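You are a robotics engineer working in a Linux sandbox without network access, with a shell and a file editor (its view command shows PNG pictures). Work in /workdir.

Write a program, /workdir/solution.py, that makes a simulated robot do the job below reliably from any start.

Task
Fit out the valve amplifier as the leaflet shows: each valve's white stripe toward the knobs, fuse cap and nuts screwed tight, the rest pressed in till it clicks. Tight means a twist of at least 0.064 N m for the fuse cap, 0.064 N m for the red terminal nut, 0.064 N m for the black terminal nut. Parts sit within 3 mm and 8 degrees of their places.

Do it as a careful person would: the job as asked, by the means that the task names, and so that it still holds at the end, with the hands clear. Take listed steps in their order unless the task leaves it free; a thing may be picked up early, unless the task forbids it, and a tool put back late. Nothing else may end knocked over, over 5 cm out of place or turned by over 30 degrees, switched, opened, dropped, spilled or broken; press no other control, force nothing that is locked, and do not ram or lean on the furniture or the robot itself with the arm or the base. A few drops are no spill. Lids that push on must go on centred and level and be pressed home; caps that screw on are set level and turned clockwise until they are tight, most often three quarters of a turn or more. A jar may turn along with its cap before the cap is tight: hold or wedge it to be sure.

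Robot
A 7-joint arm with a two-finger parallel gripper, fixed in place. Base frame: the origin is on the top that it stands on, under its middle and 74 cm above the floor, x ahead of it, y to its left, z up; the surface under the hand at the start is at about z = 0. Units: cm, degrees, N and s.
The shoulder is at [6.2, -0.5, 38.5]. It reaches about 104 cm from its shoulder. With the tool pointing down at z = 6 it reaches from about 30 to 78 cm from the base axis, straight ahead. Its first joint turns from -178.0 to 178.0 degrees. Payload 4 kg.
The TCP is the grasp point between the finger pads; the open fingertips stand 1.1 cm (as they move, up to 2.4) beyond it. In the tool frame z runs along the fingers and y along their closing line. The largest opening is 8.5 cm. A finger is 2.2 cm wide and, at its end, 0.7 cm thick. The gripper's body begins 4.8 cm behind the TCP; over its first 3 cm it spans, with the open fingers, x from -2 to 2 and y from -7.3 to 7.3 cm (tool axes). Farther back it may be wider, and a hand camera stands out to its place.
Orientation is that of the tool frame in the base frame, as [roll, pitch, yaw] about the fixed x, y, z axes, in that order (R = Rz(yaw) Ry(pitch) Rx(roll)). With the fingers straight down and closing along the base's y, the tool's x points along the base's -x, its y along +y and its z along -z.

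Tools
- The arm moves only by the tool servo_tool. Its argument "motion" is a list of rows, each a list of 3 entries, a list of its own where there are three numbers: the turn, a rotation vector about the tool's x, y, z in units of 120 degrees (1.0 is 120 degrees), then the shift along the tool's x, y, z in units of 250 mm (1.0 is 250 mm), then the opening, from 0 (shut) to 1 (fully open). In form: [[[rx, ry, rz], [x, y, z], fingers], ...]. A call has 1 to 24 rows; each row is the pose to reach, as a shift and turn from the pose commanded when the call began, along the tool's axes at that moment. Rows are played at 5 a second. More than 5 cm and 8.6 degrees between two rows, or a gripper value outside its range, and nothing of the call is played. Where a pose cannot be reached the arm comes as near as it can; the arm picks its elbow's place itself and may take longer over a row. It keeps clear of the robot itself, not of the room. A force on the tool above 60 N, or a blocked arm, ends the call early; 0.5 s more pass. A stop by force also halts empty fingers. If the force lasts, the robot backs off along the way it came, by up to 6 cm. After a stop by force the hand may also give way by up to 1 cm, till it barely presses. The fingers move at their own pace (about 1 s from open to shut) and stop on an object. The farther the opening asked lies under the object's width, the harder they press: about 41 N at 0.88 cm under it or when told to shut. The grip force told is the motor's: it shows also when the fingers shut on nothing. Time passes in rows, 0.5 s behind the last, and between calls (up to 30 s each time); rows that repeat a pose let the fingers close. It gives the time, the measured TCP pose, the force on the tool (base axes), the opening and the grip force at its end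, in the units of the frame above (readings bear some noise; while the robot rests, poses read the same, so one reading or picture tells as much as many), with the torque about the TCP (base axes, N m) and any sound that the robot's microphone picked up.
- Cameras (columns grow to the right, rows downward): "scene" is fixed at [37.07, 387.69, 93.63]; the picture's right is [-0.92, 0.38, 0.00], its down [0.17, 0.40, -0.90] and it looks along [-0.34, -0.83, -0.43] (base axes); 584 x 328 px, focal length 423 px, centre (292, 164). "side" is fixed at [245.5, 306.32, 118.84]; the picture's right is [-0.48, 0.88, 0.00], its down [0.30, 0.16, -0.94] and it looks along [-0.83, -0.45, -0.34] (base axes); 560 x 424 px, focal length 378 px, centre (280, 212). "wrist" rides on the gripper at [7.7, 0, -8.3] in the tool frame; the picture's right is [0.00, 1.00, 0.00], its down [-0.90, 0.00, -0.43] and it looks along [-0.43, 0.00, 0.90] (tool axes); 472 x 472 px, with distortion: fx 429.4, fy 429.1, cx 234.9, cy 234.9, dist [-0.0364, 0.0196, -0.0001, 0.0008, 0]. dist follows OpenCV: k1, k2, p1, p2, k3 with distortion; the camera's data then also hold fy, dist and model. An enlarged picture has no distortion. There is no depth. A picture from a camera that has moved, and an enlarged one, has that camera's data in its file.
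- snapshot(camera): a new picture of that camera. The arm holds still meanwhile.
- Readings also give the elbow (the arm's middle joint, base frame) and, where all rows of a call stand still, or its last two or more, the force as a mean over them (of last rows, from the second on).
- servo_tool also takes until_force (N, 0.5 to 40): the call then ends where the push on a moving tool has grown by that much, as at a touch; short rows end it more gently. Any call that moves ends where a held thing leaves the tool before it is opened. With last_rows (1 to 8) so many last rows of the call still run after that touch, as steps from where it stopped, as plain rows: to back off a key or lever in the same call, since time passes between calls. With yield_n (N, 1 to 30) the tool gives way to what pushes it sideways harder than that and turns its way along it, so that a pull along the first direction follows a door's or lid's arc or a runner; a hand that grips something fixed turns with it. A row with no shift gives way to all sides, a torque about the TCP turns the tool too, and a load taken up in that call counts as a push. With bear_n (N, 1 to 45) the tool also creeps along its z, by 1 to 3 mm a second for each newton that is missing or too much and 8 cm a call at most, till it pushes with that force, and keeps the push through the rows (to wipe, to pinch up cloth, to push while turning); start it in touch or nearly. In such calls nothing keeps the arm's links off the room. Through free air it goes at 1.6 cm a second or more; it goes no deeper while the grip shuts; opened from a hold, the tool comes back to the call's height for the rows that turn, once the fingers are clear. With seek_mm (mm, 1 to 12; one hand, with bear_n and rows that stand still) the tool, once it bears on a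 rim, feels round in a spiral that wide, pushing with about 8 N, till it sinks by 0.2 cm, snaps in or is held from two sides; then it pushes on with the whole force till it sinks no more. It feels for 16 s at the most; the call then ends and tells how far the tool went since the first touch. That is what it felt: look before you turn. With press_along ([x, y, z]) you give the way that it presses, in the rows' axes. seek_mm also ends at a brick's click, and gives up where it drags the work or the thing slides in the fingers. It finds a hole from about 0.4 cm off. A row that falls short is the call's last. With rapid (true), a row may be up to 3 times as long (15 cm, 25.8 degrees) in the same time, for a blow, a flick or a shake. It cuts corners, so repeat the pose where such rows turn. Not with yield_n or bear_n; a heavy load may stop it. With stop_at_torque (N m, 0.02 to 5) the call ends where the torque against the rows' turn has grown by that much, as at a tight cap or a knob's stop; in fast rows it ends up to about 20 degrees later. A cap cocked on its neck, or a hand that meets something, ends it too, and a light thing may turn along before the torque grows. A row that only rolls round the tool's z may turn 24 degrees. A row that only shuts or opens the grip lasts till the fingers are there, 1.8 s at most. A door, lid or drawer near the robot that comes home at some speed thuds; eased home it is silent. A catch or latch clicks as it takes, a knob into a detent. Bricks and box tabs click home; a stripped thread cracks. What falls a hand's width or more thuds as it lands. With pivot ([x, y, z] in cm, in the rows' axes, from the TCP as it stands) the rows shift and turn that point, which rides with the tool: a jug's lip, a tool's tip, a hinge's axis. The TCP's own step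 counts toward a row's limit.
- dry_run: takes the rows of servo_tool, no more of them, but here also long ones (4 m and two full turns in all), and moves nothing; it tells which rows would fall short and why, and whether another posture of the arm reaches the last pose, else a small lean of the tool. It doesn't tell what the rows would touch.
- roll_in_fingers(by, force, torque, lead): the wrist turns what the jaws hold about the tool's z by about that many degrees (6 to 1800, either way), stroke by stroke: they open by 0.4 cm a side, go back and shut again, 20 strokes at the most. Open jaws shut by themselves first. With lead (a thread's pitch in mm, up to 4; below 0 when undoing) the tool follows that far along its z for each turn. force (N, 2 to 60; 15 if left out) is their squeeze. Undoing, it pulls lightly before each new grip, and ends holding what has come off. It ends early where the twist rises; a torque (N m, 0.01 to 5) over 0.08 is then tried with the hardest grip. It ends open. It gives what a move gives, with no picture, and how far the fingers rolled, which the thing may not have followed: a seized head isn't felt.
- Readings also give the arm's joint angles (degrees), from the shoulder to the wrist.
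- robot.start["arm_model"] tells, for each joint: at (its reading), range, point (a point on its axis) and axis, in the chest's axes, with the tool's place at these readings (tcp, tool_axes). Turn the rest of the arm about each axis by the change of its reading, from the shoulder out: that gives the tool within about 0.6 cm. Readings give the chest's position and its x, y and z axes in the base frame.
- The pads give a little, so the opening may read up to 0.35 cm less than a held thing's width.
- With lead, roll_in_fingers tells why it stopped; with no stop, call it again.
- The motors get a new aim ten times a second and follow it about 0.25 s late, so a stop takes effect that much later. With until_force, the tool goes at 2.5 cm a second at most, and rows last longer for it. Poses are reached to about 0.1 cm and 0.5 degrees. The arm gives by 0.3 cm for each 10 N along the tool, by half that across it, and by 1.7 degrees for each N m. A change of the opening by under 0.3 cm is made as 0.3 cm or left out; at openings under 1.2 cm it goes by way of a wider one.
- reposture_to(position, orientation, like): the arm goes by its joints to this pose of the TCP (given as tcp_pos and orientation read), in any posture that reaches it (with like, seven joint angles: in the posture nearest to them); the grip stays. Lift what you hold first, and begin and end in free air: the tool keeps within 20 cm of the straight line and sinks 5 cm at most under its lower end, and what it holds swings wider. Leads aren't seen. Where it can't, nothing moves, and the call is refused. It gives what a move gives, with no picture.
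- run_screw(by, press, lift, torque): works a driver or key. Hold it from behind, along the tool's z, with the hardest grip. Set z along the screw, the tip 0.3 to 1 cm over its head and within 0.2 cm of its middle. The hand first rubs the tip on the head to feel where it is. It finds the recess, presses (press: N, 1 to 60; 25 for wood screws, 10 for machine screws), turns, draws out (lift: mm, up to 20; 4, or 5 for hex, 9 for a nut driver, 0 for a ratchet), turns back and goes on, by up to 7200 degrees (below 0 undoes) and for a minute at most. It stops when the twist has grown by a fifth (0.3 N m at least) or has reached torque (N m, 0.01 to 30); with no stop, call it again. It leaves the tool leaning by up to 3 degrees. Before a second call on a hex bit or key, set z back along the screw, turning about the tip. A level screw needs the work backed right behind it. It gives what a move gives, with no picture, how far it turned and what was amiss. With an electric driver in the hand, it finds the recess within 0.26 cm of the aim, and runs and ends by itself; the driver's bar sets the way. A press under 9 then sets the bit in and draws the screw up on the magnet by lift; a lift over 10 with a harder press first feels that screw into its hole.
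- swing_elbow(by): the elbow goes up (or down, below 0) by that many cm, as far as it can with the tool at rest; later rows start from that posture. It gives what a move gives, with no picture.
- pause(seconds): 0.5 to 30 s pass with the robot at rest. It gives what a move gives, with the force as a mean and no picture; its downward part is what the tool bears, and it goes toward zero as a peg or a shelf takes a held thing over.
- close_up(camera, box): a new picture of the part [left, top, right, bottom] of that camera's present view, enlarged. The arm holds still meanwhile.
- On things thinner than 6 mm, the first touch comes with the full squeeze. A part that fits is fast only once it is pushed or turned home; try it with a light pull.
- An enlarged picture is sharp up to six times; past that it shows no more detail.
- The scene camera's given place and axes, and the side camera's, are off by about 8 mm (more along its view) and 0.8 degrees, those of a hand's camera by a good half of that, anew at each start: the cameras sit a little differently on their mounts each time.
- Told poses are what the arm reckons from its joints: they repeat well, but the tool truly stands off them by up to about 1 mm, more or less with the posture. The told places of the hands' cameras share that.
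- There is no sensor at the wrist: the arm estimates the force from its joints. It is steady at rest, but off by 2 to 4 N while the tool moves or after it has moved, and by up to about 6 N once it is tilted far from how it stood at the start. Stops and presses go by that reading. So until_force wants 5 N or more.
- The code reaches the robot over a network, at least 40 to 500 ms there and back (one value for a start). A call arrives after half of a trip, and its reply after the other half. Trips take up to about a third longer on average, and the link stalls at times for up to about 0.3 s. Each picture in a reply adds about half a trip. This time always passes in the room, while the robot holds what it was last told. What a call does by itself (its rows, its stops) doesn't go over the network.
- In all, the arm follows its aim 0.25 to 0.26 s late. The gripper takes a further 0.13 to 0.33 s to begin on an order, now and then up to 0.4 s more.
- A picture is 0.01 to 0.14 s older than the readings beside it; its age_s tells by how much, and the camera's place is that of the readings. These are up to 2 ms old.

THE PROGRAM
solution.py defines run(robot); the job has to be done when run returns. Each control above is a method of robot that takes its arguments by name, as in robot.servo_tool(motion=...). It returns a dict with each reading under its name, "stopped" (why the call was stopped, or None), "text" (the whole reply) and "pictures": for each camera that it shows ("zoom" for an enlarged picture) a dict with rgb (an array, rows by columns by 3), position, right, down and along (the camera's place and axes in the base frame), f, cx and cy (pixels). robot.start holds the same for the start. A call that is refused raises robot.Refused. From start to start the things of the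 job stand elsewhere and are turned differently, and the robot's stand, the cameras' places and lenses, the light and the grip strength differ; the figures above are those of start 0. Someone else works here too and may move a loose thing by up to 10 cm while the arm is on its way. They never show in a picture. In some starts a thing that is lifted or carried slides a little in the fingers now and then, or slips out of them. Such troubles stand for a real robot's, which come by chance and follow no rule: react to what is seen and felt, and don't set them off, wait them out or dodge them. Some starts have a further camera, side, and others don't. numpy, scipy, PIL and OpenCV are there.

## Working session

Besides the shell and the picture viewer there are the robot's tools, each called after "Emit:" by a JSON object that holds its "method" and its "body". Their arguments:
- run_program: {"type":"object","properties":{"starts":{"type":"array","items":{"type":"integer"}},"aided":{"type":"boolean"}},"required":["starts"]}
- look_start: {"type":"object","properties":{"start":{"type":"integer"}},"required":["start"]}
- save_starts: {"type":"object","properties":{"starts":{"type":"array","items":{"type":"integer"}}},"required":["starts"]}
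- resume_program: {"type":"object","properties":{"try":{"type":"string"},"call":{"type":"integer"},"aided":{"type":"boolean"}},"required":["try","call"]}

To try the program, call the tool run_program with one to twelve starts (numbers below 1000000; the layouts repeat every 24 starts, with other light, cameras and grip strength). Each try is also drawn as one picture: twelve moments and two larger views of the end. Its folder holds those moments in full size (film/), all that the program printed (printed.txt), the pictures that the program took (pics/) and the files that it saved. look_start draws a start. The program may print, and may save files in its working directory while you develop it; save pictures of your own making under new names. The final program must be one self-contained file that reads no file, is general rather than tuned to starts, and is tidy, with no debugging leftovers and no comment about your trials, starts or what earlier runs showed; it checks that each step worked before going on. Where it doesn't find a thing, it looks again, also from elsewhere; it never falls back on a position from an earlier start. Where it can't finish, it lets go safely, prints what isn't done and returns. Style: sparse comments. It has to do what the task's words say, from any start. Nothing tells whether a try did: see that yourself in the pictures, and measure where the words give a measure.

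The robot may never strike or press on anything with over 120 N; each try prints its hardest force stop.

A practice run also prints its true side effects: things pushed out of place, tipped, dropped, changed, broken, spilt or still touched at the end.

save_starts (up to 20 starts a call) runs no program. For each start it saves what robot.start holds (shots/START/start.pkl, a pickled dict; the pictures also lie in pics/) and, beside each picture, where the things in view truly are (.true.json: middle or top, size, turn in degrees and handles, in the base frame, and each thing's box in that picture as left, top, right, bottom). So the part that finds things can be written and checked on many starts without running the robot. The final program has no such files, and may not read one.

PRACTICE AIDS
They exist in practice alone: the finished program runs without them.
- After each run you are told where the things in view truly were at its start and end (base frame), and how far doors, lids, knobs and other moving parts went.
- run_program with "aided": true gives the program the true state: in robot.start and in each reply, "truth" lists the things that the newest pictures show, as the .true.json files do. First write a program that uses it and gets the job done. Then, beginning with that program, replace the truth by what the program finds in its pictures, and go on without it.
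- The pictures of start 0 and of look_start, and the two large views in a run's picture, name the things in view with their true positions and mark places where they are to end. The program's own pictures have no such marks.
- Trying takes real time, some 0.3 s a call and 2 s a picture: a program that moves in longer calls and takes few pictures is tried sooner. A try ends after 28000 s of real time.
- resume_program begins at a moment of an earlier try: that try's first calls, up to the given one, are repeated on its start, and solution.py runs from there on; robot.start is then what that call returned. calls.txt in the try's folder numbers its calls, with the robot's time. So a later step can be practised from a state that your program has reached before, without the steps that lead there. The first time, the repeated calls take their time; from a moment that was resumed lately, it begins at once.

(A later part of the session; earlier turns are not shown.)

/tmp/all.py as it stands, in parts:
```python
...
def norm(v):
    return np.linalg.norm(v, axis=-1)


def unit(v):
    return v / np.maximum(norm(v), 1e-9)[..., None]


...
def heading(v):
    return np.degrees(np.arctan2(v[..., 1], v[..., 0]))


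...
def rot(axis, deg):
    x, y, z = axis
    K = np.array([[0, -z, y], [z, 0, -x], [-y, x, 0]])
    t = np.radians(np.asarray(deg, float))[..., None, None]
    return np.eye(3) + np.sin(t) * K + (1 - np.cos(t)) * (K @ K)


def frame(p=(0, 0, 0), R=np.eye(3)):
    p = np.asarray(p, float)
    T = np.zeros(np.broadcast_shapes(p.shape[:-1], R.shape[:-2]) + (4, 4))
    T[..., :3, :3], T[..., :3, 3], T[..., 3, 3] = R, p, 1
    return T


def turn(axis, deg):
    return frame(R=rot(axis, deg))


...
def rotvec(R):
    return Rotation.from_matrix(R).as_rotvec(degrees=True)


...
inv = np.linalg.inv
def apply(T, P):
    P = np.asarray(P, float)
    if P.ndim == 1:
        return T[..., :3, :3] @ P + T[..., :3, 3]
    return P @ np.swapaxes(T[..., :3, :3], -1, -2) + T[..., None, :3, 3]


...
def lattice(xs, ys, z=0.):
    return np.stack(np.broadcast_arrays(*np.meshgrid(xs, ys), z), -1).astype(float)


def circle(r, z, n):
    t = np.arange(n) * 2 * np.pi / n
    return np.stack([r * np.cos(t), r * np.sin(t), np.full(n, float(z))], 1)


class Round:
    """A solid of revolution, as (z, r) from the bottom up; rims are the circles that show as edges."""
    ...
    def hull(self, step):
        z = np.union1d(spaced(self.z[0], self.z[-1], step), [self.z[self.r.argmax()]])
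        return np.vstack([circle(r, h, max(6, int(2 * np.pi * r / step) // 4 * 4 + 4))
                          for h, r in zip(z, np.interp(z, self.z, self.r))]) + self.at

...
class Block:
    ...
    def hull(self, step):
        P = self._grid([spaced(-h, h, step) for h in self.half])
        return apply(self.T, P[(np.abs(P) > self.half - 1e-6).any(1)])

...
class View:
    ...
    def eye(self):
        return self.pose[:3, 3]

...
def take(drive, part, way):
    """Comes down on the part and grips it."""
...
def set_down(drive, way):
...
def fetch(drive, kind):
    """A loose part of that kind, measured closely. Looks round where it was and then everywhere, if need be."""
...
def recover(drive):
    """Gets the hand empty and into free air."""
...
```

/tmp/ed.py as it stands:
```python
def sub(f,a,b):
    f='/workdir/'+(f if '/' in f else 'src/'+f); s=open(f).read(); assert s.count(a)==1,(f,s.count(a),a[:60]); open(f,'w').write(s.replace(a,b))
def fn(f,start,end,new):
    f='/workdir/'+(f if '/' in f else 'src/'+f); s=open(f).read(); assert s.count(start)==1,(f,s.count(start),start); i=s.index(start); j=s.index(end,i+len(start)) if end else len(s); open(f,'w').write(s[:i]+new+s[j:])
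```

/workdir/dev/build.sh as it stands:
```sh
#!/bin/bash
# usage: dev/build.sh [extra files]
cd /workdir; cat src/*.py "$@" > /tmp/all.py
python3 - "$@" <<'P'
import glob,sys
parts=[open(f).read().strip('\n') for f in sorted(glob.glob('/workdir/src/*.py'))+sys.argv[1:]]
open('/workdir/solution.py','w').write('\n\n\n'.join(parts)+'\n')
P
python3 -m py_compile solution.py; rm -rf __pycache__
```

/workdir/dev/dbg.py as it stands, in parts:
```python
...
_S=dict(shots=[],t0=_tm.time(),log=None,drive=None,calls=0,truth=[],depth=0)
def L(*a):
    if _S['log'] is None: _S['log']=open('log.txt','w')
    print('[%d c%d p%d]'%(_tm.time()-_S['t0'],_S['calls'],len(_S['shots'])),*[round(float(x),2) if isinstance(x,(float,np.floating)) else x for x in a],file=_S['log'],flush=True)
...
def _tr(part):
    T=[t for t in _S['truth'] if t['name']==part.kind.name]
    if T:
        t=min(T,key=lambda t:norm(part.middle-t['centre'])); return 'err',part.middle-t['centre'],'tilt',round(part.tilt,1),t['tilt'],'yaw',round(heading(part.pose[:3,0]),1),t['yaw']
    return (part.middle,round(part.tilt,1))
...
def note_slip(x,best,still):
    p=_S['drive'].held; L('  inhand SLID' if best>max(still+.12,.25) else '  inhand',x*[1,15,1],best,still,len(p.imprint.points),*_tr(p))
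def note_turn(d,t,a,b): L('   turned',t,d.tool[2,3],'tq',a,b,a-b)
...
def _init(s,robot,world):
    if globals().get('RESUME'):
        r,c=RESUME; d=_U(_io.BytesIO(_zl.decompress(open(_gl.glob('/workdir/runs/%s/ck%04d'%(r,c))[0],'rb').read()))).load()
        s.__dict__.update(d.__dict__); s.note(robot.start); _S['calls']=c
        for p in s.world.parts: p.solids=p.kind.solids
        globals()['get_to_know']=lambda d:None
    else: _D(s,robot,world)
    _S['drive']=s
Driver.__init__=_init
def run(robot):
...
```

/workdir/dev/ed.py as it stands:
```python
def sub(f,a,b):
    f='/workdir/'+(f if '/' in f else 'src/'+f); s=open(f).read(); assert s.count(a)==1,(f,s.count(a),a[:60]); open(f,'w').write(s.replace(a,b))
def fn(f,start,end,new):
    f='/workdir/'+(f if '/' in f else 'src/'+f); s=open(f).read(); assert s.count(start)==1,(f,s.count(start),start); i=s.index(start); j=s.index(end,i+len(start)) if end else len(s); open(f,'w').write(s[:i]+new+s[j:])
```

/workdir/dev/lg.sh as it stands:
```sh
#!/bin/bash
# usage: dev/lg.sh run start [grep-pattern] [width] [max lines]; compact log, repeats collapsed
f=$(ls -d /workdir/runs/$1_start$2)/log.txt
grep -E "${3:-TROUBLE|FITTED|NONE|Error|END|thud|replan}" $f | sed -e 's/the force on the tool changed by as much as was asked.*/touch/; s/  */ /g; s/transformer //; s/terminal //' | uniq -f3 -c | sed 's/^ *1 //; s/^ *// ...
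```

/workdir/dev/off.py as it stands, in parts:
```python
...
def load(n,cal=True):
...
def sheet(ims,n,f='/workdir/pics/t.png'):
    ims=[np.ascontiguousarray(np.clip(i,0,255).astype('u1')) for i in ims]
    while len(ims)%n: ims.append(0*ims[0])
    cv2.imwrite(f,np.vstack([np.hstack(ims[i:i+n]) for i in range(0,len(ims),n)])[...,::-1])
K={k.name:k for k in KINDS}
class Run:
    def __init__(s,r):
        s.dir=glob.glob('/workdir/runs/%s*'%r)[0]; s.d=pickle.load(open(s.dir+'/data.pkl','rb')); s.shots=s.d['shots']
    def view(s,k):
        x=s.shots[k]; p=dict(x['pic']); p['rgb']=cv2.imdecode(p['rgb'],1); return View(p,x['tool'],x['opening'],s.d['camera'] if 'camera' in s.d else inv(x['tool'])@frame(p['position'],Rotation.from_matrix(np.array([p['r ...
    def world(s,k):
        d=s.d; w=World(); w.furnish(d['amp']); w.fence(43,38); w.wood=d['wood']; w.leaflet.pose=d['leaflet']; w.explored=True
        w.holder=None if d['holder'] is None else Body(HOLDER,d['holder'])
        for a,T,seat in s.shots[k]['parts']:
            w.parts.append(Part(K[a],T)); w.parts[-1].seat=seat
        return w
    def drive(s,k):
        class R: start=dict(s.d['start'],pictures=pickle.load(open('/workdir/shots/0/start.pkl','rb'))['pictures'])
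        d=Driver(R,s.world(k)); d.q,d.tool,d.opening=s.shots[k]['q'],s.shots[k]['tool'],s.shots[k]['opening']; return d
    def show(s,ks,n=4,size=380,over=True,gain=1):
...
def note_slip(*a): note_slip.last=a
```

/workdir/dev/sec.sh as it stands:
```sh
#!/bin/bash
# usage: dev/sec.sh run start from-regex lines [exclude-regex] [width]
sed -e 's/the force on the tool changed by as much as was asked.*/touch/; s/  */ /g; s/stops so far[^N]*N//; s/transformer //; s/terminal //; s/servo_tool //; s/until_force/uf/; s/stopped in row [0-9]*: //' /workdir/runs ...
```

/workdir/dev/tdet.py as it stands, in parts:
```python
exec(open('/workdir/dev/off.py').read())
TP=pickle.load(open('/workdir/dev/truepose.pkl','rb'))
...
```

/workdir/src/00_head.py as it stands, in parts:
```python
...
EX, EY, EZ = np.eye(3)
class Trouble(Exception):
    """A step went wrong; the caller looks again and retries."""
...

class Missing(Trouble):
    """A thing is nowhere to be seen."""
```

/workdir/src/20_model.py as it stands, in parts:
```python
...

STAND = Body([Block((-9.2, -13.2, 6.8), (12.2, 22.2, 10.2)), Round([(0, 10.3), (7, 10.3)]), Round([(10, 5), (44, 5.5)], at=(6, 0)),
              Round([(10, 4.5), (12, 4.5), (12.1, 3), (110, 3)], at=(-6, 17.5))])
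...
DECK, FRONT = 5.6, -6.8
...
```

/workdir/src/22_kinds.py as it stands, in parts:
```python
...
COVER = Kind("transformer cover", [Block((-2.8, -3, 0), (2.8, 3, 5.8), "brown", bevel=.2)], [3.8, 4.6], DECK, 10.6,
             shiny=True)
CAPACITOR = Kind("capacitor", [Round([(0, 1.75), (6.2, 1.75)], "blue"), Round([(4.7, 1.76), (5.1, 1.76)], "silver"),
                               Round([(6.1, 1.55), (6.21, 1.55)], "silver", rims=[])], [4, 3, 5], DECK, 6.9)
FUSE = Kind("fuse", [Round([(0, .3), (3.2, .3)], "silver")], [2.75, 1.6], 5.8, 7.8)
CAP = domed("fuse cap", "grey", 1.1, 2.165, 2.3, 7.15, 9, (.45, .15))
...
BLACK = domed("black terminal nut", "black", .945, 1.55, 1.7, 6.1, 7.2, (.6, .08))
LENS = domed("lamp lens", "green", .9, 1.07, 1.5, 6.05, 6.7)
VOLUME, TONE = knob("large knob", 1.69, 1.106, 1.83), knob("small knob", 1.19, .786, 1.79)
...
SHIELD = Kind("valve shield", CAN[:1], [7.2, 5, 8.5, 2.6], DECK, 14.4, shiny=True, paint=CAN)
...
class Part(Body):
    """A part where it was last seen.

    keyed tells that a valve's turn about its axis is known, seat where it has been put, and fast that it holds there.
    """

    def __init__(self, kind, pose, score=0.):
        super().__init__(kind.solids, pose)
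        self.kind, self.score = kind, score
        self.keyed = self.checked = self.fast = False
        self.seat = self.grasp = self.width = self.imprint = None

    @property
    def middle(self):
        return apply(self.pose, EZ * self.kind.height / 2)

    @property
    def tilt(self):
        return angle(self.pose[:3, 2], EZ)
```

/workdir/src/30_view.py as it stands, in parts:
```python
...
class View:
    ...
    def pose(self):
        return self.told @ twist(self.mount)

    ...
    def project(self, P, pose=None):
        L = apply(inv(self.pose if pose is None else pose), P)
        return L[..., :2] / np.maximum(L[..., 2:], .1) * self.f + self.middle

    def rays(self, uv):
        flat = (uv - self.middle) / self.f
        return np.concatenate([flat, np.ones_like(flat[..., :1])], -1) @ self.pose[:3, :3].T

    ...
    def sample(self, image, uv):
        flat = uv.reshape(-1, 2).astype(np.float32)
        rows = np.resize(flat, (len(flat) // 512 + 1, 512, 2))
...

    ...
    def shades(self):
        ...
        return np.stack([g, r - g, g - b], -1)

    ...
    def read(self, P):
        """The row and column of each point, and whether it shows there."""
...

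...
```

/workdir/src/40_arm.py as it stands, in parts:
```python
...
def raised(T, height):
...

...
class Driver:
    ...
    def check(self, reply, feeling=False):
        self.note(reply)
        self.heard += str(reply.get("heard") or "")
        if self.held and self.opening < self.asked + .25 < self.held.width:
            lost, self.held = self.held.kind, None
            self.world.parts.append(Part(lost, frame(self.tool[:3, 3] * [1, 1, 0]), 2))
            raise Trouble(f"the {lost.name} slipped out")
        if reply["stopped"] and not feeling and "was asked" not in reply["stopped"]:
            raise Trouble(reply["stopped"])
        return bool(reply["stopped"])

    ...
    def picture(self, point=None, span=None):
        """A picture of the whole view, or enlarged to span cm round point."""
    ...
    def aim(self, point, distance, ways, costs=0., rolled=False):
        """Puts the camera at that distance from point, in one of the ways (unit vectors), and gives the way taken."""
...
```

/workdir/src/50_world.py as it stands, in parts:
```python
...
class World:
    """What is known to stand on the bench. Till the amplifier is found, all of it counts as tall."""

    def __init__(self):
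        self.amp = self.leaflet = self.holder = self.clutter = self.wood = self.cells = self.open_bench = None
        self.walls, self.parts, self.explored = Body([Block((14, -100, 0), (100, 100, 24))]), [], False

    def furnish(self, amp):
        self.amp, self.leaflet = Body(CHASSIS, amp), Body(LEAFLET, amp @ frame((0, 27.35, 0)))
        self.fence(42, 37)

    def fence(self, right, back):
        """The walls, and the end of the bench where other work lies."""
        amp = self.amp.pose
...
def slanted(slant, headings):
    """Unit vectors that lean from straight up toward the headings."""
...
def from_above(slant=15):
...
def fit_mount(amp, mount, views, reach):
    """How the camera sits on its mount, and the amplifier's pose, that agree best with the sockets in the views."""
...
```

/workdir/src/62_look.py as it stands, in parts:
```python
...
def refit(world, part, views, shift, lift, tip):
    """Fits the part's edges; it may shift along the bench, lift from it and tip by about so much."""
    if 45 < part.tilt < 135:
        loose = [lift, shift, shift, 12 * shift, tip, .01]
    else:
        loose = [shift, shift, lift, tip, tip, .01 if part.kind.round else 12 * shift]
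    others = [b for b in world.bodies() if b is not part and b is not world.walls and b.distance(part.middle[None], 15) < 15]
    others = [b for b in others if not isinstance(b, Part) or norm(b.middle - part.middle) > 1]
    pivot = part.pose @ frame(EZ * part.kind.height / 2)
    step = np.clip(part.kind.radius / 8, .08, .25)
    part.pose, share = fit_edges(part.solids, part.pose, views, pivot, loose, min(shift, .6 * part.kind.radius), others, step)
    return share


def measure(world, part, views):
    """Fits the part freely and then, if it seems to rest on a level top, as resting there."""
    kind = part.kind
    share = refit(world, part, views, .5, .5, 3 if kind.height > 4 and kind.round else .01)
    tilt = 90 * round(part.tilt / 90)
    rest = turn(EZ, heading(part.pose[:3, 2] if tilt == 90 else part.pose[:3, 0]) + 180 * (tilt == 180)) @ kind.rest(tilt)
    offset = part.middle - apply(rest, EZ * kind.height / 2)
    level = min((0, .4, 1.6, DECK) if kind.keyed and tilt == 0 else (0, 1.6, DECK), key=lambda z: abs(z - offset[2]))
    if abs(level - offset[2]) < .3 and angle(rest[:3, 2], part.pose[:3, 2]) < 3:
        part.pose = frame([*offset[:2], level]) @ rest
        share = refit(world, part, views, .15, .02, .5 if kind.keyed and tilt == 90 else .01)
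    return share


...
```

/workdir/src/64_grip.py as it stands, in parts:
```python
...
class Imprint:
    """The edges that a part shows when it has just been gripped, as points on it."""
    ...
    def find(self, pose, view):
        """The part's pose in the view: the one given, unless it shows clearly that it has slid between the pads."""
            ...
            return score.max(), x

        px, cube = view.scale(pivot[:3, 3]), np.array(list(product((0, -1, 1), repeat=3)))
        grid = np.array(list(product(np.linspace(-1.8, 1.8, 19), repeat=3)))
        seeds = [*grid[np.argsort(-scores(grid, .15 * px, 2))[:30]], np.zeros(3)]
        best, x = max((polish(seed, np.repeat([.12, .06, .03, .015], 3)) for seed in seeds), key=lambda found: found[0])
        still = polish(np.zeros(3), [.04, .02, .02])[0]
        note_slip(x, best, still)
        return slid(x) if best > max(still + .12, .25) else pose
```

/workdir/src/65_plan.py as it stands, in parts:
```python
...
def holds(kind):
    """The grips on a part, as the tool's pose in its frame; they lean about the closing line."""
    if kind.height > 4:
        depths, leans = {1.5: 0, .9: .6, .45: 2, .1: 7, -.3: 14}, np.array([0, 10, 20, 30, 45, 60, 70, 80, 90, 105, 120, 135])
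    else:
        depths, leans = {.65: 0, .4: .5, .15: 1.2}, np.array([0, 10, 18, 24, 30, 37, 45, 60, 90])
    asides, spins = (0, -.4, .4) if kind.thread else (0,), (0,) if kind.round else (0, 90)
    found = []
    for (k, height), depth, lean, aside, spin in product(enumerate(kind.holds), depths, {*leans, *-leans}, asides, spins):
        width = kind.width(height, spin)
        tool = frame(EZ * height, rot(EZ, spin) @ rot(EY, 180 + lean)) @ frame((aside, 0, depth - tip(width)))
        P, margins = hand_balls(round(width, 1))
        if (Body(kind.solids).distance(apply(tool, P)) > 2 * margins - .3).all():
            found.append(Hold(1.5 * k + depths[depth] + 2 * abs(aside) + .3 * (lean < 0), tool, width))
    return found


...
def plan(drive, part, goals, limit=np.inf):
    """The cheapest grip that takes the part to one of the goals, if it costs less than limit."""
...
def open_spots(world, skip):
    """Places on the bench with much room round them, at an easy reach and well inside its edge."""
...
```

View /workdir/pics/t.png

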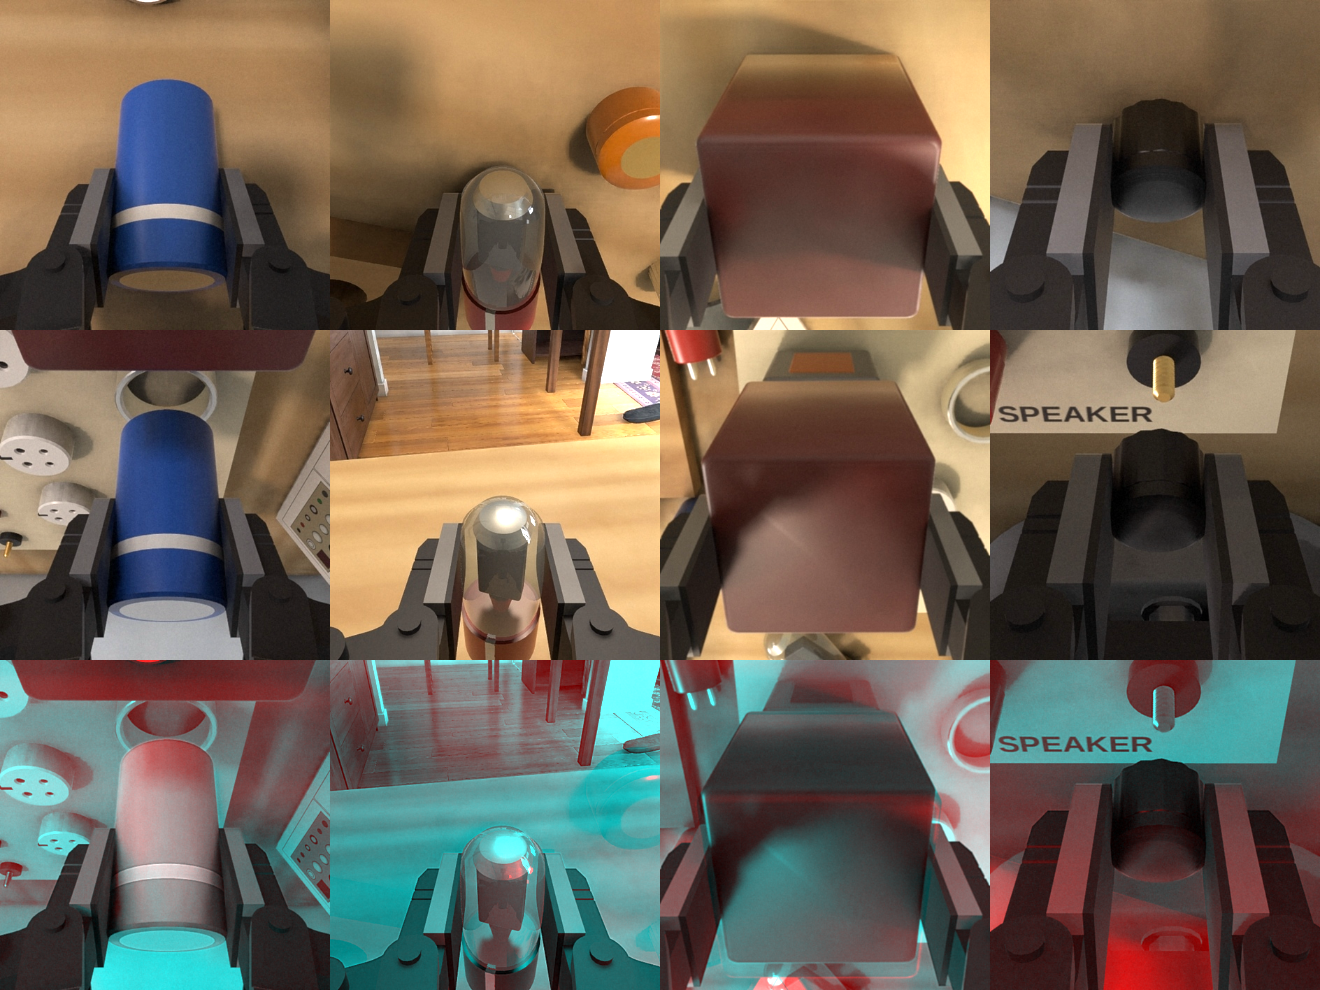

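```bash
cd /workdir; export OMP_NUM_THREADS=1 OPENBLAS_NUM_THREADS=1; cat > /tmp/e.py <<'E'
exec(open('/workdir/dev/ed.py').read())
sub('dev/off.py',"s.d['camera'] if 'camera' in s.d else inv(x['tool'])@frame(p['position'],Rotation.from_matrix(np.array([p['right'],p['down'],p['along']]).T).as_matrix())","s.d['camera']")
sub('dev/off.py',"s.shots=s.d['shots']\n","s.shots=s.d['shots']; x=s.shots[0]; p=x['pic']\n        s.d.setdefault('camera',inv(x['tool'])@frame(p['position'],Rotation.from_matrix(np.array([p['right'],p['down'],p['along']]).T).as_matrix()))\n")
E
python3 /tmp/e.py; cat > dev/timp.py <<'E'
exec(open('/workdir/dev/off.py').read())
if os.environ.get('X'): exec(open(os.environ['X']).read())
out=[]
for r in sys.argv[1:]:
    R=Run(r); ref=None
    for k,s in enumerate(R.shots):
        if not s['held']: ref=None; continue
        v=R.view(k)
        if ref is None or ref[0]!=s['held'][0]:
            p=Part(K[s['held'][0]],s['tool']@s['held'][1]); ref=(s['held'][0],s['held'][1],Imprint(p,v),v.f); continue
        if abs(v.f/ref[3]-1)>.05 or (r,k) in [('028_start24',k) for k in (30,31,33,34,75,76)]+[('028_start38',34),('028_start38',35)]: continue
        T=s['tool']@ref[1]; ref[2].find(T,v); x,b,st=note_slip.last; ref[2].find(raised(T,.55),v); y,b2,st2=note_slip.last
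        out.append((ref[0],norm(x),b,st,norm(y-.55*unit(v.tool[2,:3]*[-1,0,-1])),b2,st2,r,k))
pickle.dump(out,open('/tmp/imp%s.pkl'%sys.argv[1][-2:],'wb'))
E
cat > /tmp/ri.sh <<'E'
(python3 dev/timp.py 028_start24 028_start29 028_start31 028_start37 028_start38 & python3 dev/timp.py 028_start33 028_start35; wait); python3 - <<'P'
import pickle,numpy as np
o=pickle.load(open('/tmp/imp24.pkl','rb'))+pickle.load(open('/tmp/imp33.pkl','rb'))
for n in dict.fromkeys(x[0] for x in o):
    a=[x for x in o if x[0]==n]; print(n[-9:],'false gain',max([round(x[2]-x[3],2) for x in a if x[1]>.2],default=0),'| slid:',*['%d%s'%(100*(x[5]-x[6]),'!'*(x[4]>.25)) for x in a])
P
E
bash /tmp/ri.sh
```

```text
Traceback (most recent call last):
  File "<stdin>", line 4, in <module>
TypeError: can't multiply sequence by non-int of type 'numpy.bool'
```

```bash
cd /workdir; export OMP_NUM_THREADS=1 OPENBLAS_NUM_THREADS=1; sed -i "s/'!'\*(x\[4\]>.25)/'!'*int(x[4]>.25)/" /tmp/ri.sh; tail -n +2 /tmp/ri.sh | sed '$d' | python3 -
```

```text
mer cover false gain 0 | slid: 20 42 35 42 40 20 25 23 35 18 22 33 24 22
capacitor false gain 0.01 | slid: 50 40 13 49 12 48 48 32 29 33 52 21 39 51 36 50 26 53 43 48 32 40 56 38 44 47 44 31 53 44 26 51
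fuse false gain 0.03 | slid: 9! 13! 11! 11! 6! 17 27 24 21
fuse cap false gain 0.01 | slid: 36 41 15! 23 25 32
minal nut false gain 0 | slid: 16 18 16 13 18 15 21 24 26 17 31
minal nut false gain 0 | slid: 31 30 28
lamp lens false gain 0 | slid: 11 41 29
arge knob false gain 0 | slid: 50 43 64
mall knob false gain 0 | slid: 50 50
all valve false gain 0 | slid: 14 35 27 25 31 25 27
ve shield false gain 0 | slid: 25 23 40 57 52
ium valve false gain 0 | slid: 20 11 13
rge valve false gain 0 | slid: 21 25 25 16 27 23 24
```

```bash
cd /workdir; export OMP_NUM_THREADS=1 OPENBLAS_NUM_THREADS=1; cat > /tmp/e.py <<'E'
exec(open('/workdir/dev/ed.py').read())
sub('64_grip.py','best > max(still + .12, .25)','best > still + .06')
sub('dev/dbg.py','best>max(still+.12,.25)','best>still+.06')
sub('00_head.py','class Missing(Trouble):','''class Dropped(Trouble):
    """What was held has left the fingers."""


class Missing(Trouble):''')
fn('40_arm.py','        if self.held and self.opening < self.asked','        if reply["stopped"] and not feeling','''        if self.held and (self.opening < self.asked + .25 < self.held.width or "left the tool" in str(reply["stopped"])):
            lost, self.held = self.held, None
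            if lost.seat:
                self.world.parts.append(lost)
            else:
                self.world.tumbled.add(lost.kind)
                self.world.fallen = lost.kind, self.tool[:3, 3] * [1, 1, 0]
            raise Trouble(f"the {lost.kind.name} slipped out")
''')
sub('00_head.py','''class Dropped(Trouble):
    """What was held has left the fingers."""


''','')
sub('50_world.py','''[], False

    def furnish''','''[], False
        self.tumbled, self.fallen = set(), None

    def furnish''')
sub('50_world.py','''    """What is known to stand on the bench. Till the amplifier is found, all of it counts as tall."""
''','''    """What is known to stand on the bench. Till the amplifier is found, all of it counts as tall.

    tumbled holds the kinds of part that may lie any way up, fallen the kind and place of one not yet found again.
    """
''')
# holds
sub('65_plan.py','np.array([0, 10, 20, 30, 45, 60, 70, 80, 90, 105, 120, 135])','np.array([0, 10, 20, 30, 45, 60, 70, 80, 90, 105, 120, 135, 150])')
sub('65_plan.py','{.65: 0, .4: .5, .15: 1.2}, np.array([0, 10, 18, 24, 30, 37, 45, 60, 90])','{.65: 0, .4: .5, .15: 1.2, -.15: 5}, np.array([0, 10, 18, 24, 30, 37, 45, 60, 75, 90, 120, 135, 150])')
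# resting poses
fn('22_kinds.py','    @property\n    def tilt','\0','') if 0 else None
open('/workdir/src/22_kinds.py','a').write('''
    @property
    def lying(self):
        return 45 < self.tilt < 135

    @property
    def bottom(self):
        return apply(self.pose, self.kind.hull)[:, 2].min()

    def levelled(self):
        """Its nearest pose in which it could rest on a level top, at the same middle."""
        up = self.pose[2, :3]
        if self.kind.round and self.lying:
            level = unit(up * [1, 1, 0]) + EZ * np.tan(np.radians(self.kind.lean))
        else:
            level = np.sign(up) * (np.abs(up) == np.abs(up).max())
        R = self.pose[:3, :3] @ Rotation.align_vectors([up], [level])[0].as_matrix()
        return frame(self.middle, R) @ frame(-EZ * self.kind.height / 2)
''')
fn('62_look.py','    if 45 < part.tilt < 135:\n        loose','    others = [b for b in world','''    loose = [shift, shift, lift, tip, tip, .01 if part.kind.round and not part.lying else 12 * shift]
''')
sub('62_look.py','''    pivot = part.pose @ frame(EZ * part.kind.height / 2)
    step = np.clip''','''    pivot, step = frame(part.middle), np.clip''')
sub('62_look.py','pivot, step = frame(part.middle), np.clip(part.kind.radius / 8, .08, .25)','pivot, step = frame(part.middle), np.clip(part.kind.radius / 8, .08, .25)')
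fn('62_look.py','    share = refit(world, part, views, .5','    return share\n\n\ndef look_at','''    share = refit(world, part, views, .5, .5, 3 if kind.height > 4 and kind.round or kind in world.tumbled else .01)
    rest = Part(kind, part.levelled())
    level = min((0, .4, 1.6, DECK) if kind.keyed and not part.lying else (0, 1.6, DECK), key=lambda z: abs(z - rest.bottom))
    if abs(level - rest.bottom) < .3 and norm(rotvec(rest.pose[:3, :3].T @ part.pose[:3, :3])) < (3 if kind.height > 4 else 8):
        part.pose = raised(rest.pose, level - rest.bottom)
        share = refit(world, part, views, .15, .02, .5 if kind.keyed and part.lying else .01)
''')
E
python3 /tmp/e.py; tail -30 src/22_kinds.py | head -12; cat > /tmp/x1.py <<'E'
RESUME=('028_start33',int(sorted(_gl.glob('/workdir/runs/028_start33/ck*'))[0][-4:]))
def work(drive):
    w=drive.world
    for kind in (COVER,CAP,BLACK,LENS,TONE,VOLUME,CAPACITOR,FUSE,SHIELD):
        try:
            part=fetch(drive,kind); spots=open_spots(w,part)
            for tilt in ((180,) if part.lying else (90,) if kind is FUSE else (90,180)):
                goals=[Part(kind,frame(s)@turn(EZ,h)@kind.rest(tilt)) for s in spots[:1] for h in range(0,360,60)]
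                t=_tm.time(); way=plan(drive,part,goals); L('PLAN',kind.name,tilt,bool(way),_tm.time()-t)
                if not way: break
                take(drive,part,way); set_down(drive,way)
                for ways in (from_above(),(slanted(50,heading(-part.pose[:3,2])+np.arange(-45,46,15)),np.abs(np.arange(-3,4)))):
                    drive.aim(part.middle,24,*ways); drive.picture(part.middle,19)
                L('PUT',kind.name,*_tr(part))
                s=_S['shots']; measure(w,part,[drive.picture(part.middle,19)])
        except Trouble as t: L('TROUBLE',str(t)); recover(drive)
E
dev/build.sh dev/dbg.py /tmp/x1.py; ls runs/028_start33/ck* | head -1
```

```text
        super().__init__(kind.solids, pose)
        self.kind, self.score = kind, score
        self.keyed = self.checked = self.fast = False
        self.seat = self.grasp = self.width = self.imprint = None

    @property
    def middle(self):
        return apply(self.pose, EZ * self.kind.height / 2)

    @property
    def tilt(self):
        return angle(self.pose[:3, 2], EZ)
runs/028_start33/ck0056
```

```bash
cd /workdir; python3 - <<'E'
exec(open('/workdir/dev/ed.py').read())
sub('dev/dbg.py',"        for p in s.world.parts: p.solids=p.kind.solids\n","        for p in s.world.parts: p.solids=p.kind.solids\n        for a,b in World().__dict__.items(): s.world.__dict__.setdefault(a,b)\n        if not hasattr(s,'camera'):\n            p=_pk.load(open('/workdir/runs/%s/data.pkl'%r,'rb'))['shots'][0]; s.camera=inv(p['tool'])@frame(p['pic']['position'],Rotation.from_matrix(np.array([p['pic'][k] for k in('right','down','along')]).T).as_matrix())\n")
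E
dev/build.sh dev/dbg.py /tmp/x1.py
```

```text
(no output)
```

Emit:
{"method": "resume_program", "body": {"try": "028_start33", "call": 56, "aided": true}}

```text
start 33: the program ran to its end; ended at 675 s after 218 calls; force stops 0; side effects: none; picture: runs/029_start33/film.png
truly, at the start (base frame, cm): transformer cover middle [10.6, -45.2, 2.9], turned -134.0 degrees; small valve middle [47.7, 7.9, 1.4], turned 124.0 degrees; valve shield middle [72.5, -4.5, 2.1], turned 149.0 degrees; valve shield middle [39.4, 12.8, 2.1], turned -64.0 degrees; large valve middle [31.1, 24.6, 2.0], turned 49.0 degrees; large valve middle [19.9, 11.2, 2.0], turned -25.0 degrees; leaflet middle [51.2, -31.4, 13.3], turned -135.0 degrees; amplifier chassis middle [31.8, -12.0, 5.3], turned -135.0 degrees
truly, at the end (base frame, cm): 
Not done: transformer cover, transformer cover, capacitor, capacitor, fuse, fuse cap, red terminal nut, black terminal nut, lamp lens, large knob, small knob, small valve, small valve, valve shield, valve shield, medium valve, large valve, large valve
```

```bash
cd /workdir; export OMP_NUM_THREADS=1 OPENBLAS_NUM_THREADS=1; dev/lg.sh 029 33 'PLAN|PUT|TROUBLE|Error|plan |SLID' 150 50
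```

```text
[88 c60 p2] plan 3.8 goal [44.35 35.81 2.8 ] 90 hold [0.27 0. 4.07] lean 44/45 open 1.2 2.2
[88 c60 p2] PLAN cover 90 True 0.38
[152 c91 p7] PUT cover err [0.02 0.08 0. ] tilt 90.2 90 yaw -5.6 120.0
[153 c92 p8] plan 4.5 goal [45.8 33.3 5.8] 180 hold [-1.24 0. 3.09] lean 29/59 open 2.2 2.2
[153 c92 p8] PLAN cover 180 True 0.37
[209 c122 p13] PUT cover [45.83 33.28 2.93] 180.0
[337 c196 p50] TROUBLE no fuse cap is in sight
[357 c205 p54] plan 13.4 goal [ 21.57 -40.99 0.94] 90 hold [2.04 0. 2.57] lean 59/30 open 1.2 2.2
[357 c205 p54] PLAN black nut 90 True 4.45
[362 c206 p54] TROUBLE no free way there
[374 c213 p56] PLAN lamp lens 90 False 2.21
[389 c220 p58] PLAN small knob 90 False 3.2
[403 c224 p60] PLAN large knob 90 False 2.44
[413 c228 p62] PLAN capacitor 180 False 2.5
[432 c235 p64] PLAN fuse 90 False 7.43
[450 c241 p66] plan 4.2 goal [ 21.99 -41.73 9.8 ] 180 hold [-0.64 0. 6.83] lean 30/59 open 2.2 2.2
[450 c241 p66] PLAN valve shield 180 True 0.61
[500 c270 p71] PUT valve shield [ 22.04 -41.76 4.89] 179.9
```

```bash
cd /workdir; export OMP_NUM_THREADS=1 OPENBLAS_NUM_THREADS=1; dev/sec.sh 029 33 'p13\] PUT' 24 'press |stripe|amp shift' 150; cat > /tmp/a.py <<'E'
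exec(open('/workdir/dev/off.py').read())
r=Run('029_start33'); r.show([5,6,11,12,69,70,14,15],4,330,False,1.3)
E
python3 /tmp/a.py
```

```text
[c122 p13] PUT cover [45.83 33.28 2.93] 180.0
[c123 p14] refit cover 0.5 share 0.97 [45.83 33.34 2.75] 180.0
[c123 p14] refit cover 0.15 share 0.84 [45.83 33.22 2.86] 180.0
[c128 p16] EXAMINE fuse cap [20.38 10.86 1.15] NONE
[c134 p19] EXAMINE fuse cap [10.64 1.32 1.15] NONE
[c140 p22] EXAMINE fuse cap [10.64 1.07 1.15] NONE
[c146 p25] EXAMINE fuse cap [10.39 2.45 1.15] NONE
[c152 p28] EXAMINE fuse cap [10.52 2.2 1.15] NONE
[c158 p31] EXAMINE fuse cap [10.52 2.2 1.15] NONE
[c164 p34] EXAMINE fuse cap [10.64 1.2 1.15] NONE
[c170 p37] EXAMINE fuse cap [10.77 0.76 1.15] NONE
[c176 p40] EXAMINE fuse cap [10.52 2.07 1.15] NONE
[c182 p43] EXAMINE fuse cap [10.64 1.2 1.15] NONE
[c188 p46] EXAMINE fuse cap [10.64 1.2 1.15] NONE
[c194 p49] EXAMINE fuse cap [10.64 1.32 1.15] NONE
[c196 p50] TROUBLE no fuse cap is in sight
[c201 p52] refit black nut 0.5 share 0.4 [ -1.17 -26.5 1.41] 0.0
[c201 p52] refit fuse cap 0.5 share 0.97 err [-0.1 0.02 -0.27] tilt 0.0 0 yaw 0.0 -157.0
[c201 p52] refit fuse cap 0.15 share 0.74 err [ 0.02 -0.09 -0.11] tilt 0.0 0 yaw 0.0 -157.0
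[c201 p52] EXAMINE black nut [ -1.17 -26.5 1.41] score 0.96 err [ 0.02 -0.09 -0.11] tilt 0.0 0 yaw 0.0 -157.0 False
[c205 p54] refit black nut 0.5 share 0.92 err [-0.01 -0.16 -0.29] tilt 0.0 0 yaw 0.0 -44.0
[c205 p54] refit black nut 0.15 share 0.6 err [ 0.06 -0.15 -0.12] tilt 0.0 0 yaw 0.0 -44.0
[c205 p54] refit fuse cap 0.5 share 0.33 [ 14.59 -51.44 0.42] 0.0
[c205 p54] EXAMINE black nut [ 14.76 -51.25 0.78] score 0.91 err [ 0.06 -0.15 -0.12] tilt 0.0 0 yaw 0.0 -44.0 False
```

View /workdir/pics/t.png

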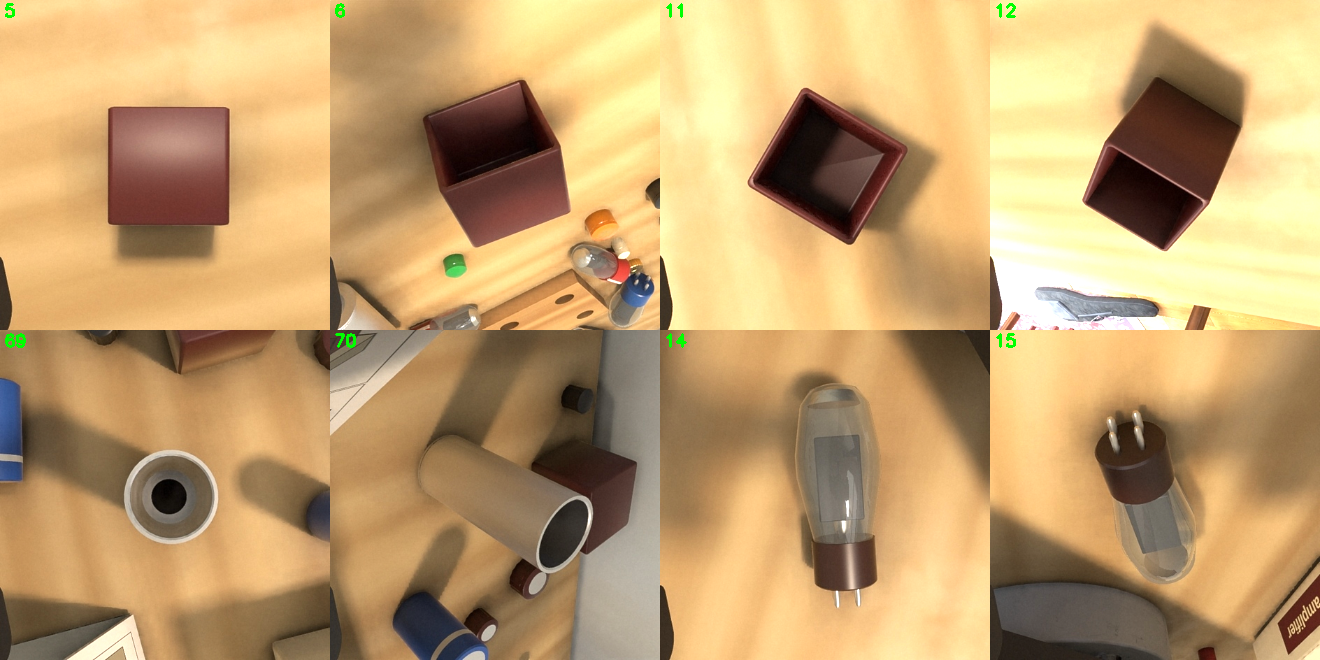

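```bash
cd /workdir; export OMP_NUM_THREADS=1 OPENBLAS_NUM_THREADS=1; cat > /tmp/a.py <<'E'
exec(open('/workdir/dev/off.py').read())
R=Run('028_start33'); np.set_printoptions(precision=3)
PP=lambda p:frame(p['position'],Rotation.from_matrix(np.array([p['right'],p['down'],p['along']]).T).as_matrix())
st=pickle.load(open('/workdir/shots/0/start.pkl','rb')); T0=frame(st['tcp_pos'],Rotation.from_euler('xyz',st['orientation'],degrees=True).as_matrix()); C=inv(T0)@PP(st['pictures']['wrist']); print(C[:3,3],rotvec(C[:3,:3]))
for k in [0,1,2,3,4,5,8,9,26,27,28,29,30,31,32,47,48,49,50,51]:
    s=R.shots[k]; D=PP(s['pic'])@inv(C)@inv(s['tool']); Tp=PP(s['pic'])@inv(C); print(k,s['call'],s['tool'][:3,3].round(),Tp[:3,3]-s['tool'][:3,3],rotvec(D[:3,:3]),s['pic'].get('age_s'))
print(s['pic']['position'],s['pic']['right'])
E
python3 /tmp/a.py
```

```text
[ 7.68  0.03 -8.2 ] [-20.002 -19.959  88.371]
0 3 [33.  7. 50.] [ 0.005  0.035 -0.037] [ 0.036  0.159 -0.073] 0.029
1 5 [ 35. -12.  26.] [-0.012 -0.017 -0.005] [-0.036  0.128  0.073] 0.04
2 7 [37.  1. 20.] [-0.006  0.058 -0.055] [-0.021  0.064 -0.098] 0.024
3 9 [ 37. -15.  17.] [-0.006 -0.075 -0.039] [-0.056  0.11  -0.012] 0.014
4 11 [ 28. -19.  17.] [-0.059 -0.006 -0.031] [0.007 0.11  0.04 ] 0.032
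5 14 [36. -8. 15.] [-0.015 -0.023 -0.054] [-0.03   0.029  0.001] 0.034
8 21 [ 34. -22.  31.] [-0.06   0.092 -0.041] [-0.038  0.138  0.081] 0.035
9 23 [ 26. -44.  29.] [-0.036  0.021 -0.044] [-0.042  0.128 -0.008] 0.021
26 58 [ 25. -37.  16.] [-0.01   0.002 -0.041] [-0.076  0.067  0.036] 0.025
27 60 [ 29. -35.  14.] [ 0.008  0.057 -0.022] [-0.045  0.083 -0.055] 0.028
28 64 [ 22. -39.   8.] [-0.014 -0.006  0.003] [-0.017  0.084 -0.041] 0.032
29 73 [ 22. -39.   5.] [-0.047 -0.002 -0.035] [-0.037  0.002  0.07 ] 0.038
30 77 [45. -8. 17.] [-0.028  0.016 -0.018] [ 0.034  0.053 -0.07 ] 0.037
31 78 [45. -8. 17.] [-0.026  0.016 -0.01 ] [ 0.032  0.043 -0.074] 0.031
32 89 [45. -8. 18.] [-0.022  0.022 -0.028] [0.006 0.153 0.017] 0.03
47 158 [44. 34.  6.] [-0.147  0.054 -0.052] [0.026 0.113 0.062] 0.017
48 166 [44. 34.  2.] [-0.108  0.087 -0.07 ] [-0.018  0.079  0.027] 0.02
49 176 [ 40. -13.  14.] [-0.002  0.042 -0.013] [-0.044  0.09  -0.029] 0.037
50 177 [ 40. -13.  14.] [-0.002  0.043 -0.004] [-0.048  0.083 -0.032] 0.018
51 189 [ 40. -13.  18.] [ 0.019  0.084 -0.039] [-0.02   0.196 -0.015] 0.031
[ 50.08 -10.58  21.43] [ 0.255 -0.967  0.001]
```

```bash
cd /workdir; export OMP_NUM_THREADS=1 OPENBLAS_NUM_THREADS=1; cat > /tmp/a.py <<'E'
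exec(open('/workdir/dev/off.py').read())
PP=lambda p:frame(p['position'],Rotation.from_matrix(np.array([p['right'],p['down'],p['along']]).T).as_matrix())
st=pickle.load(open('/workdir/shots/0/start.pkl','rb'))
for r in sys.argv[1:]:
  for mode in ('pic','tool'):
    R=Run(r); m=R.d['mount']; C=R.d['camera']
    def view(k):
        v=R.view(k)
        if mode=='pic': v.told=PP(R.shots[k]['pic'])
        return v
    V=[view(k) for k in range(8)]; amp=R.d['amp']
    for reach in (.6,.3): amp,m[:],u=fit_mount(amp,m,V,reach)
    ta=[t for t in R.shots[0]['truth'] if 'chassis' in t['name']][0]; E=[]
    for k in range(26,len(R.shots)-2):
        a,b=R.shots[k],R.shots[k+1]
        if a['held'] or b['held'] or abs(a['pic']['f']/b['pic']['f']-1)>.01 or not 585<a['pic']['f']<610: continue
        v=[view(k),view(k+1)]; P=v[0].eye+24*unit(v[0].rays(np.array([235.5,235.5])))
        T=[t for t in a['truth'] if t['name'] in K and t['tilt']<2 and K[t['name']].height<7 and t['name']!='fuse' and norm(P-t['centre'])<2.5]
        if T:
            t=T[0]; kd=K[t['name']]; p=Part(kd,frame([*t['centre'][:2],0],rot(EZ,t['yaw']))); z=p.middle; w=R.world(k); w.parts=[]
            if refit(w,p,v,.5,.5,.01)>.6: E.append(p.middle-z)
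    E=np.array(E); print(r,mode,m,'amp',amp[:3,3]-[*ta['centre'][:2],0],len(E),E.mean(0),E.std(0))
E
(python3 /tmp/a.py 028_start33 028_start29 & python3 /tmp/a.py 028_start35 028_start38 > /tmp/o2; wait; cat /tmp/o2) 2>&1 | sed 's/  */ /g'
```

```text
Traceback (most recent call last):
 File "/tmp/a.py", line 13, in <module>
 ta=[t for t in R.shots[0]['truth'] if 'chassis' in t['name']][0]; E=[]
 ~~~~~~~~~~~~~~~~~~~~~~~~~~~~~~~~~~~~~~~~~~~~~~~~~~~~~~~~~~^^^
IndexError: list index out of range
Traceback (most recent call last):
 File "/tmp/a.py", line 13, in <module>
 ta=[t for t in R.shots[0]['truth'] if 'chassis' in t['name']][0]; E=[]
 ~~~~~~~~~~~~~~~~~~~~~~~~~~~~~~~~~~~~~~~~~~~~~~~~~~~~~~~~~~^^^
IndexError: list index out of range
```

```bash
cd /workdir; export OMP_NUM_THREADS=1 OPENBLAS_NUM_THREADS=1; sed -i "s/for t in R.shots\[0\]\['truth'\] if 'chassis'/for s in R.shots for t in s['truth'] or [] if 'chassis'/" /tmp/a.py; (python3 /tmp/a.py 028_start33 028_start29 & python3 /tmp/a.py 028_start35 028_start38 > /tmp/o2; wait; cat /tmp/o2) 2>&1 | sed 's/  */ /g'
```

```text
028_start33 pic [-0.22 -0.07 1.2 0.09 -0.01 -0.13] amp [-0. 0. -0.03] 10 [-0.02 -0.05 -0.07] [0.04 0.04 0.04]
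028_start33 tool [-0.26 -0.12 1.13 0.05 -0.07 -0.04] amp [0.06 0. 0.01] 10 [ 0.03 -0.03 -0.03] [0.05 0.03 0.04]
028_start29 pic [ 0.04 0.19 0.2 0.31 -0.2 0.11] amp [ 0.06 0.15 -0.02] 30 [ 0.07 0.01 -0.05] [0.02 0.03 0.04]
028_start29 tool [-0.04 0.22 0.2 0.26 -0.17 0.05] amp [ 0.05 0.07 -0.01] 29 [ 0.03 -0.08 0.02] [0.03 0.04 0.03]
028_start35 pic [ 0.08 -0.62 1.06 0.17 -0.01 -0.06] amp [-0.02 0.02 -0.03] 11 [-0. -0.01 -0.13] [0.04 0.02 0.05]
028_start35 tool [ 0.14 -0.64 1. 0.19 -0.1 0.07] amp [0. 0.05 0.01] 11 [ 0.02 0.01 -0.04] [0.04 0.02 0.05]
028_start38 pic [ 0.24 0.01 0.35 0.22 -0.43 0.32] amp [-0.04 0.01 0.02] 5 [ 0.02 -0. -0.06] [0.03 0.03 0.06]
028_start38 tool [ 0.17 -0.04 0.29 0.19 -0.35 0.37] amp [-0.06 0.03 0.04] 4 [0.03 0.05 0.06] [0.01 0.04 0.08]
```

```bash
cd /workdir; export OMP_NUM_THREADS=1 OPENBLAS_NUM_THREADS=1; cat > /tmp/a.py <<'E'
exec(open('/workdir/dev/off.py').read())
R=Run('029_start33'); ims=[]
for k in (16,17,18,19):
    v=R.view(k); im=v.rgb.copy()
    for P,c in ((np.vstack([circle(10.3,0,90),circle(10.3,7,90)]),(255,0,0)),(STAND.solids[0].hull(1),(0,255,0)),(np.array([[10.64,1.3,1.15]]),(0,0,255))):
        for p in v.project(P): cv2.circle(im,tuple(np.int32(p)),1+3*(len(P)==1),c,-1)
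    ims.append(cv2.resize(im,(330,330)))
sheet(ims,4)
E
python3 /tmp/a.py
```

```text
(no output)
```

View /workdir/pics/t.png

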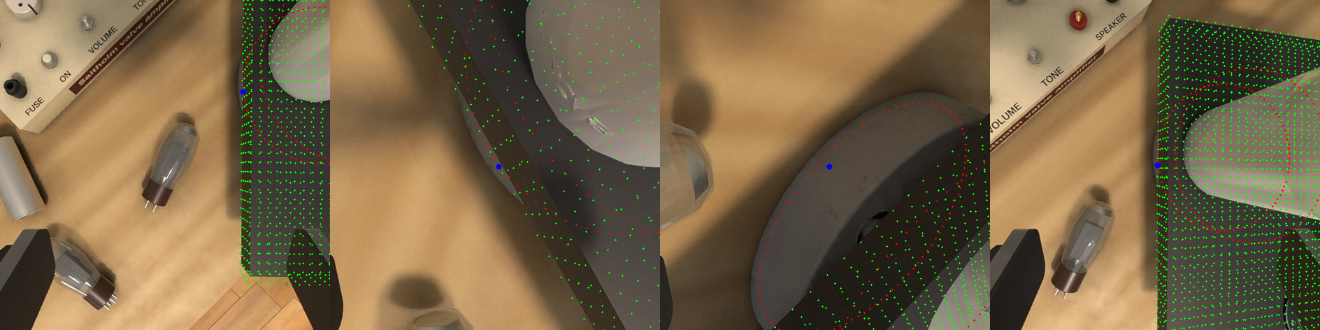

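```bash
cd /workdir; export OMP_NUM_THREADS=1 OPENBLAS_NUM_THREADS=1; python3 - <<'E'
exec(open('/workdir/dev/ed.py').read())
sub('20_model.py','Round([(0, 10.3), (7, 10.3)])','Round([(0, 11.2), (3.5, 11.2), (7, 10.3)])')
E
cat > /tmp/a.py <<'E'
exec(open('/workdir/dev/off.py').read())
def ends(p):
    m=frame(EZ*2.9); return [p.pose@m@T@inv(m) for T in (np.eye(4),turn(EY,180),turn(EY,90),turn(EY,-90),turn(EX,90),turn(EX,-90))]
for r,pairs in (('029_start33',[(0,1),(5,6),(11,12)]),('028_start38',[(26,27),(30,31)]),('028_start29',[(26,27)]),('028_start35',[(26,27)])):
  R=Run(r)
  for a,b in pairs:
    V=[R.view(a),R.view(b)]; w=R.world(b+1); P=V[0].eye+24*unit(V[0].rays(np.array([235.5,235.5]))); p=min([q for q in w.parts if q.kind is COVER],key=lambda q:norm(q.middle-P)); sh=refit(w,p,V,.3,.3,.01); o=[]
    for i,T in enumerate(ends(p)):
        for v in V:
            if unit(v.eye-T[:3,3])@-T[:3,2]>.25:
                g=v.shades()[...,0]; G=lattice(np.linspace(-2.75,2.75,23),np.linspace(-2.75,2.75,23)).reshape(-1,3); x=v.sample(g,v.project(apply(T,G))); inn=np.abs(G).max(1)<2.2; rim=np.abs(G).max(1)>2.7
                o.append('%d:%.2f/%.2f'%(i,np.percentile(x[inn],30)-np.median(x[rim]),np.percentile(x[inn],30)-w.wood[0]))
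    print(r,a,round(p.tilt),'%.2f'%sh,*o)
E
python3 /tmp/a.py
```

```text
029_start33 0 0 0.71 1:-0.07/-0.60 1:-0.08/-0.56 2:-0.25/-1.06 5:-0.42/-0.82
029_start33 5 90 0.87 0:-1.31/-2.00 3:0.01/-0.46 3:-0.10/-0.56
029_start33 11 180 0.93 0:-1.36/-1.81 0:-1.87/-1.90 5:-0.48/-0.99
028_start38 26 0 0.58 1:-0.07/-0.82 1:-0.19/-0.81 5:-0.43/-1.48
028_start38 30 0 0.52 1:-0.11/-0.86 1:-0.20/-0.77 5:-0.37/-1.46
028_start29 26 0 0.59 1:-0.08/-0.73 1:-0.11/-0.70 4:-0.38/-1.26
028_start35 26 0 0.61 1:-0.06/-0.59 1:-0.19/-0.46 3:-0.09/-0.68 4:-0.45/-1.00
```

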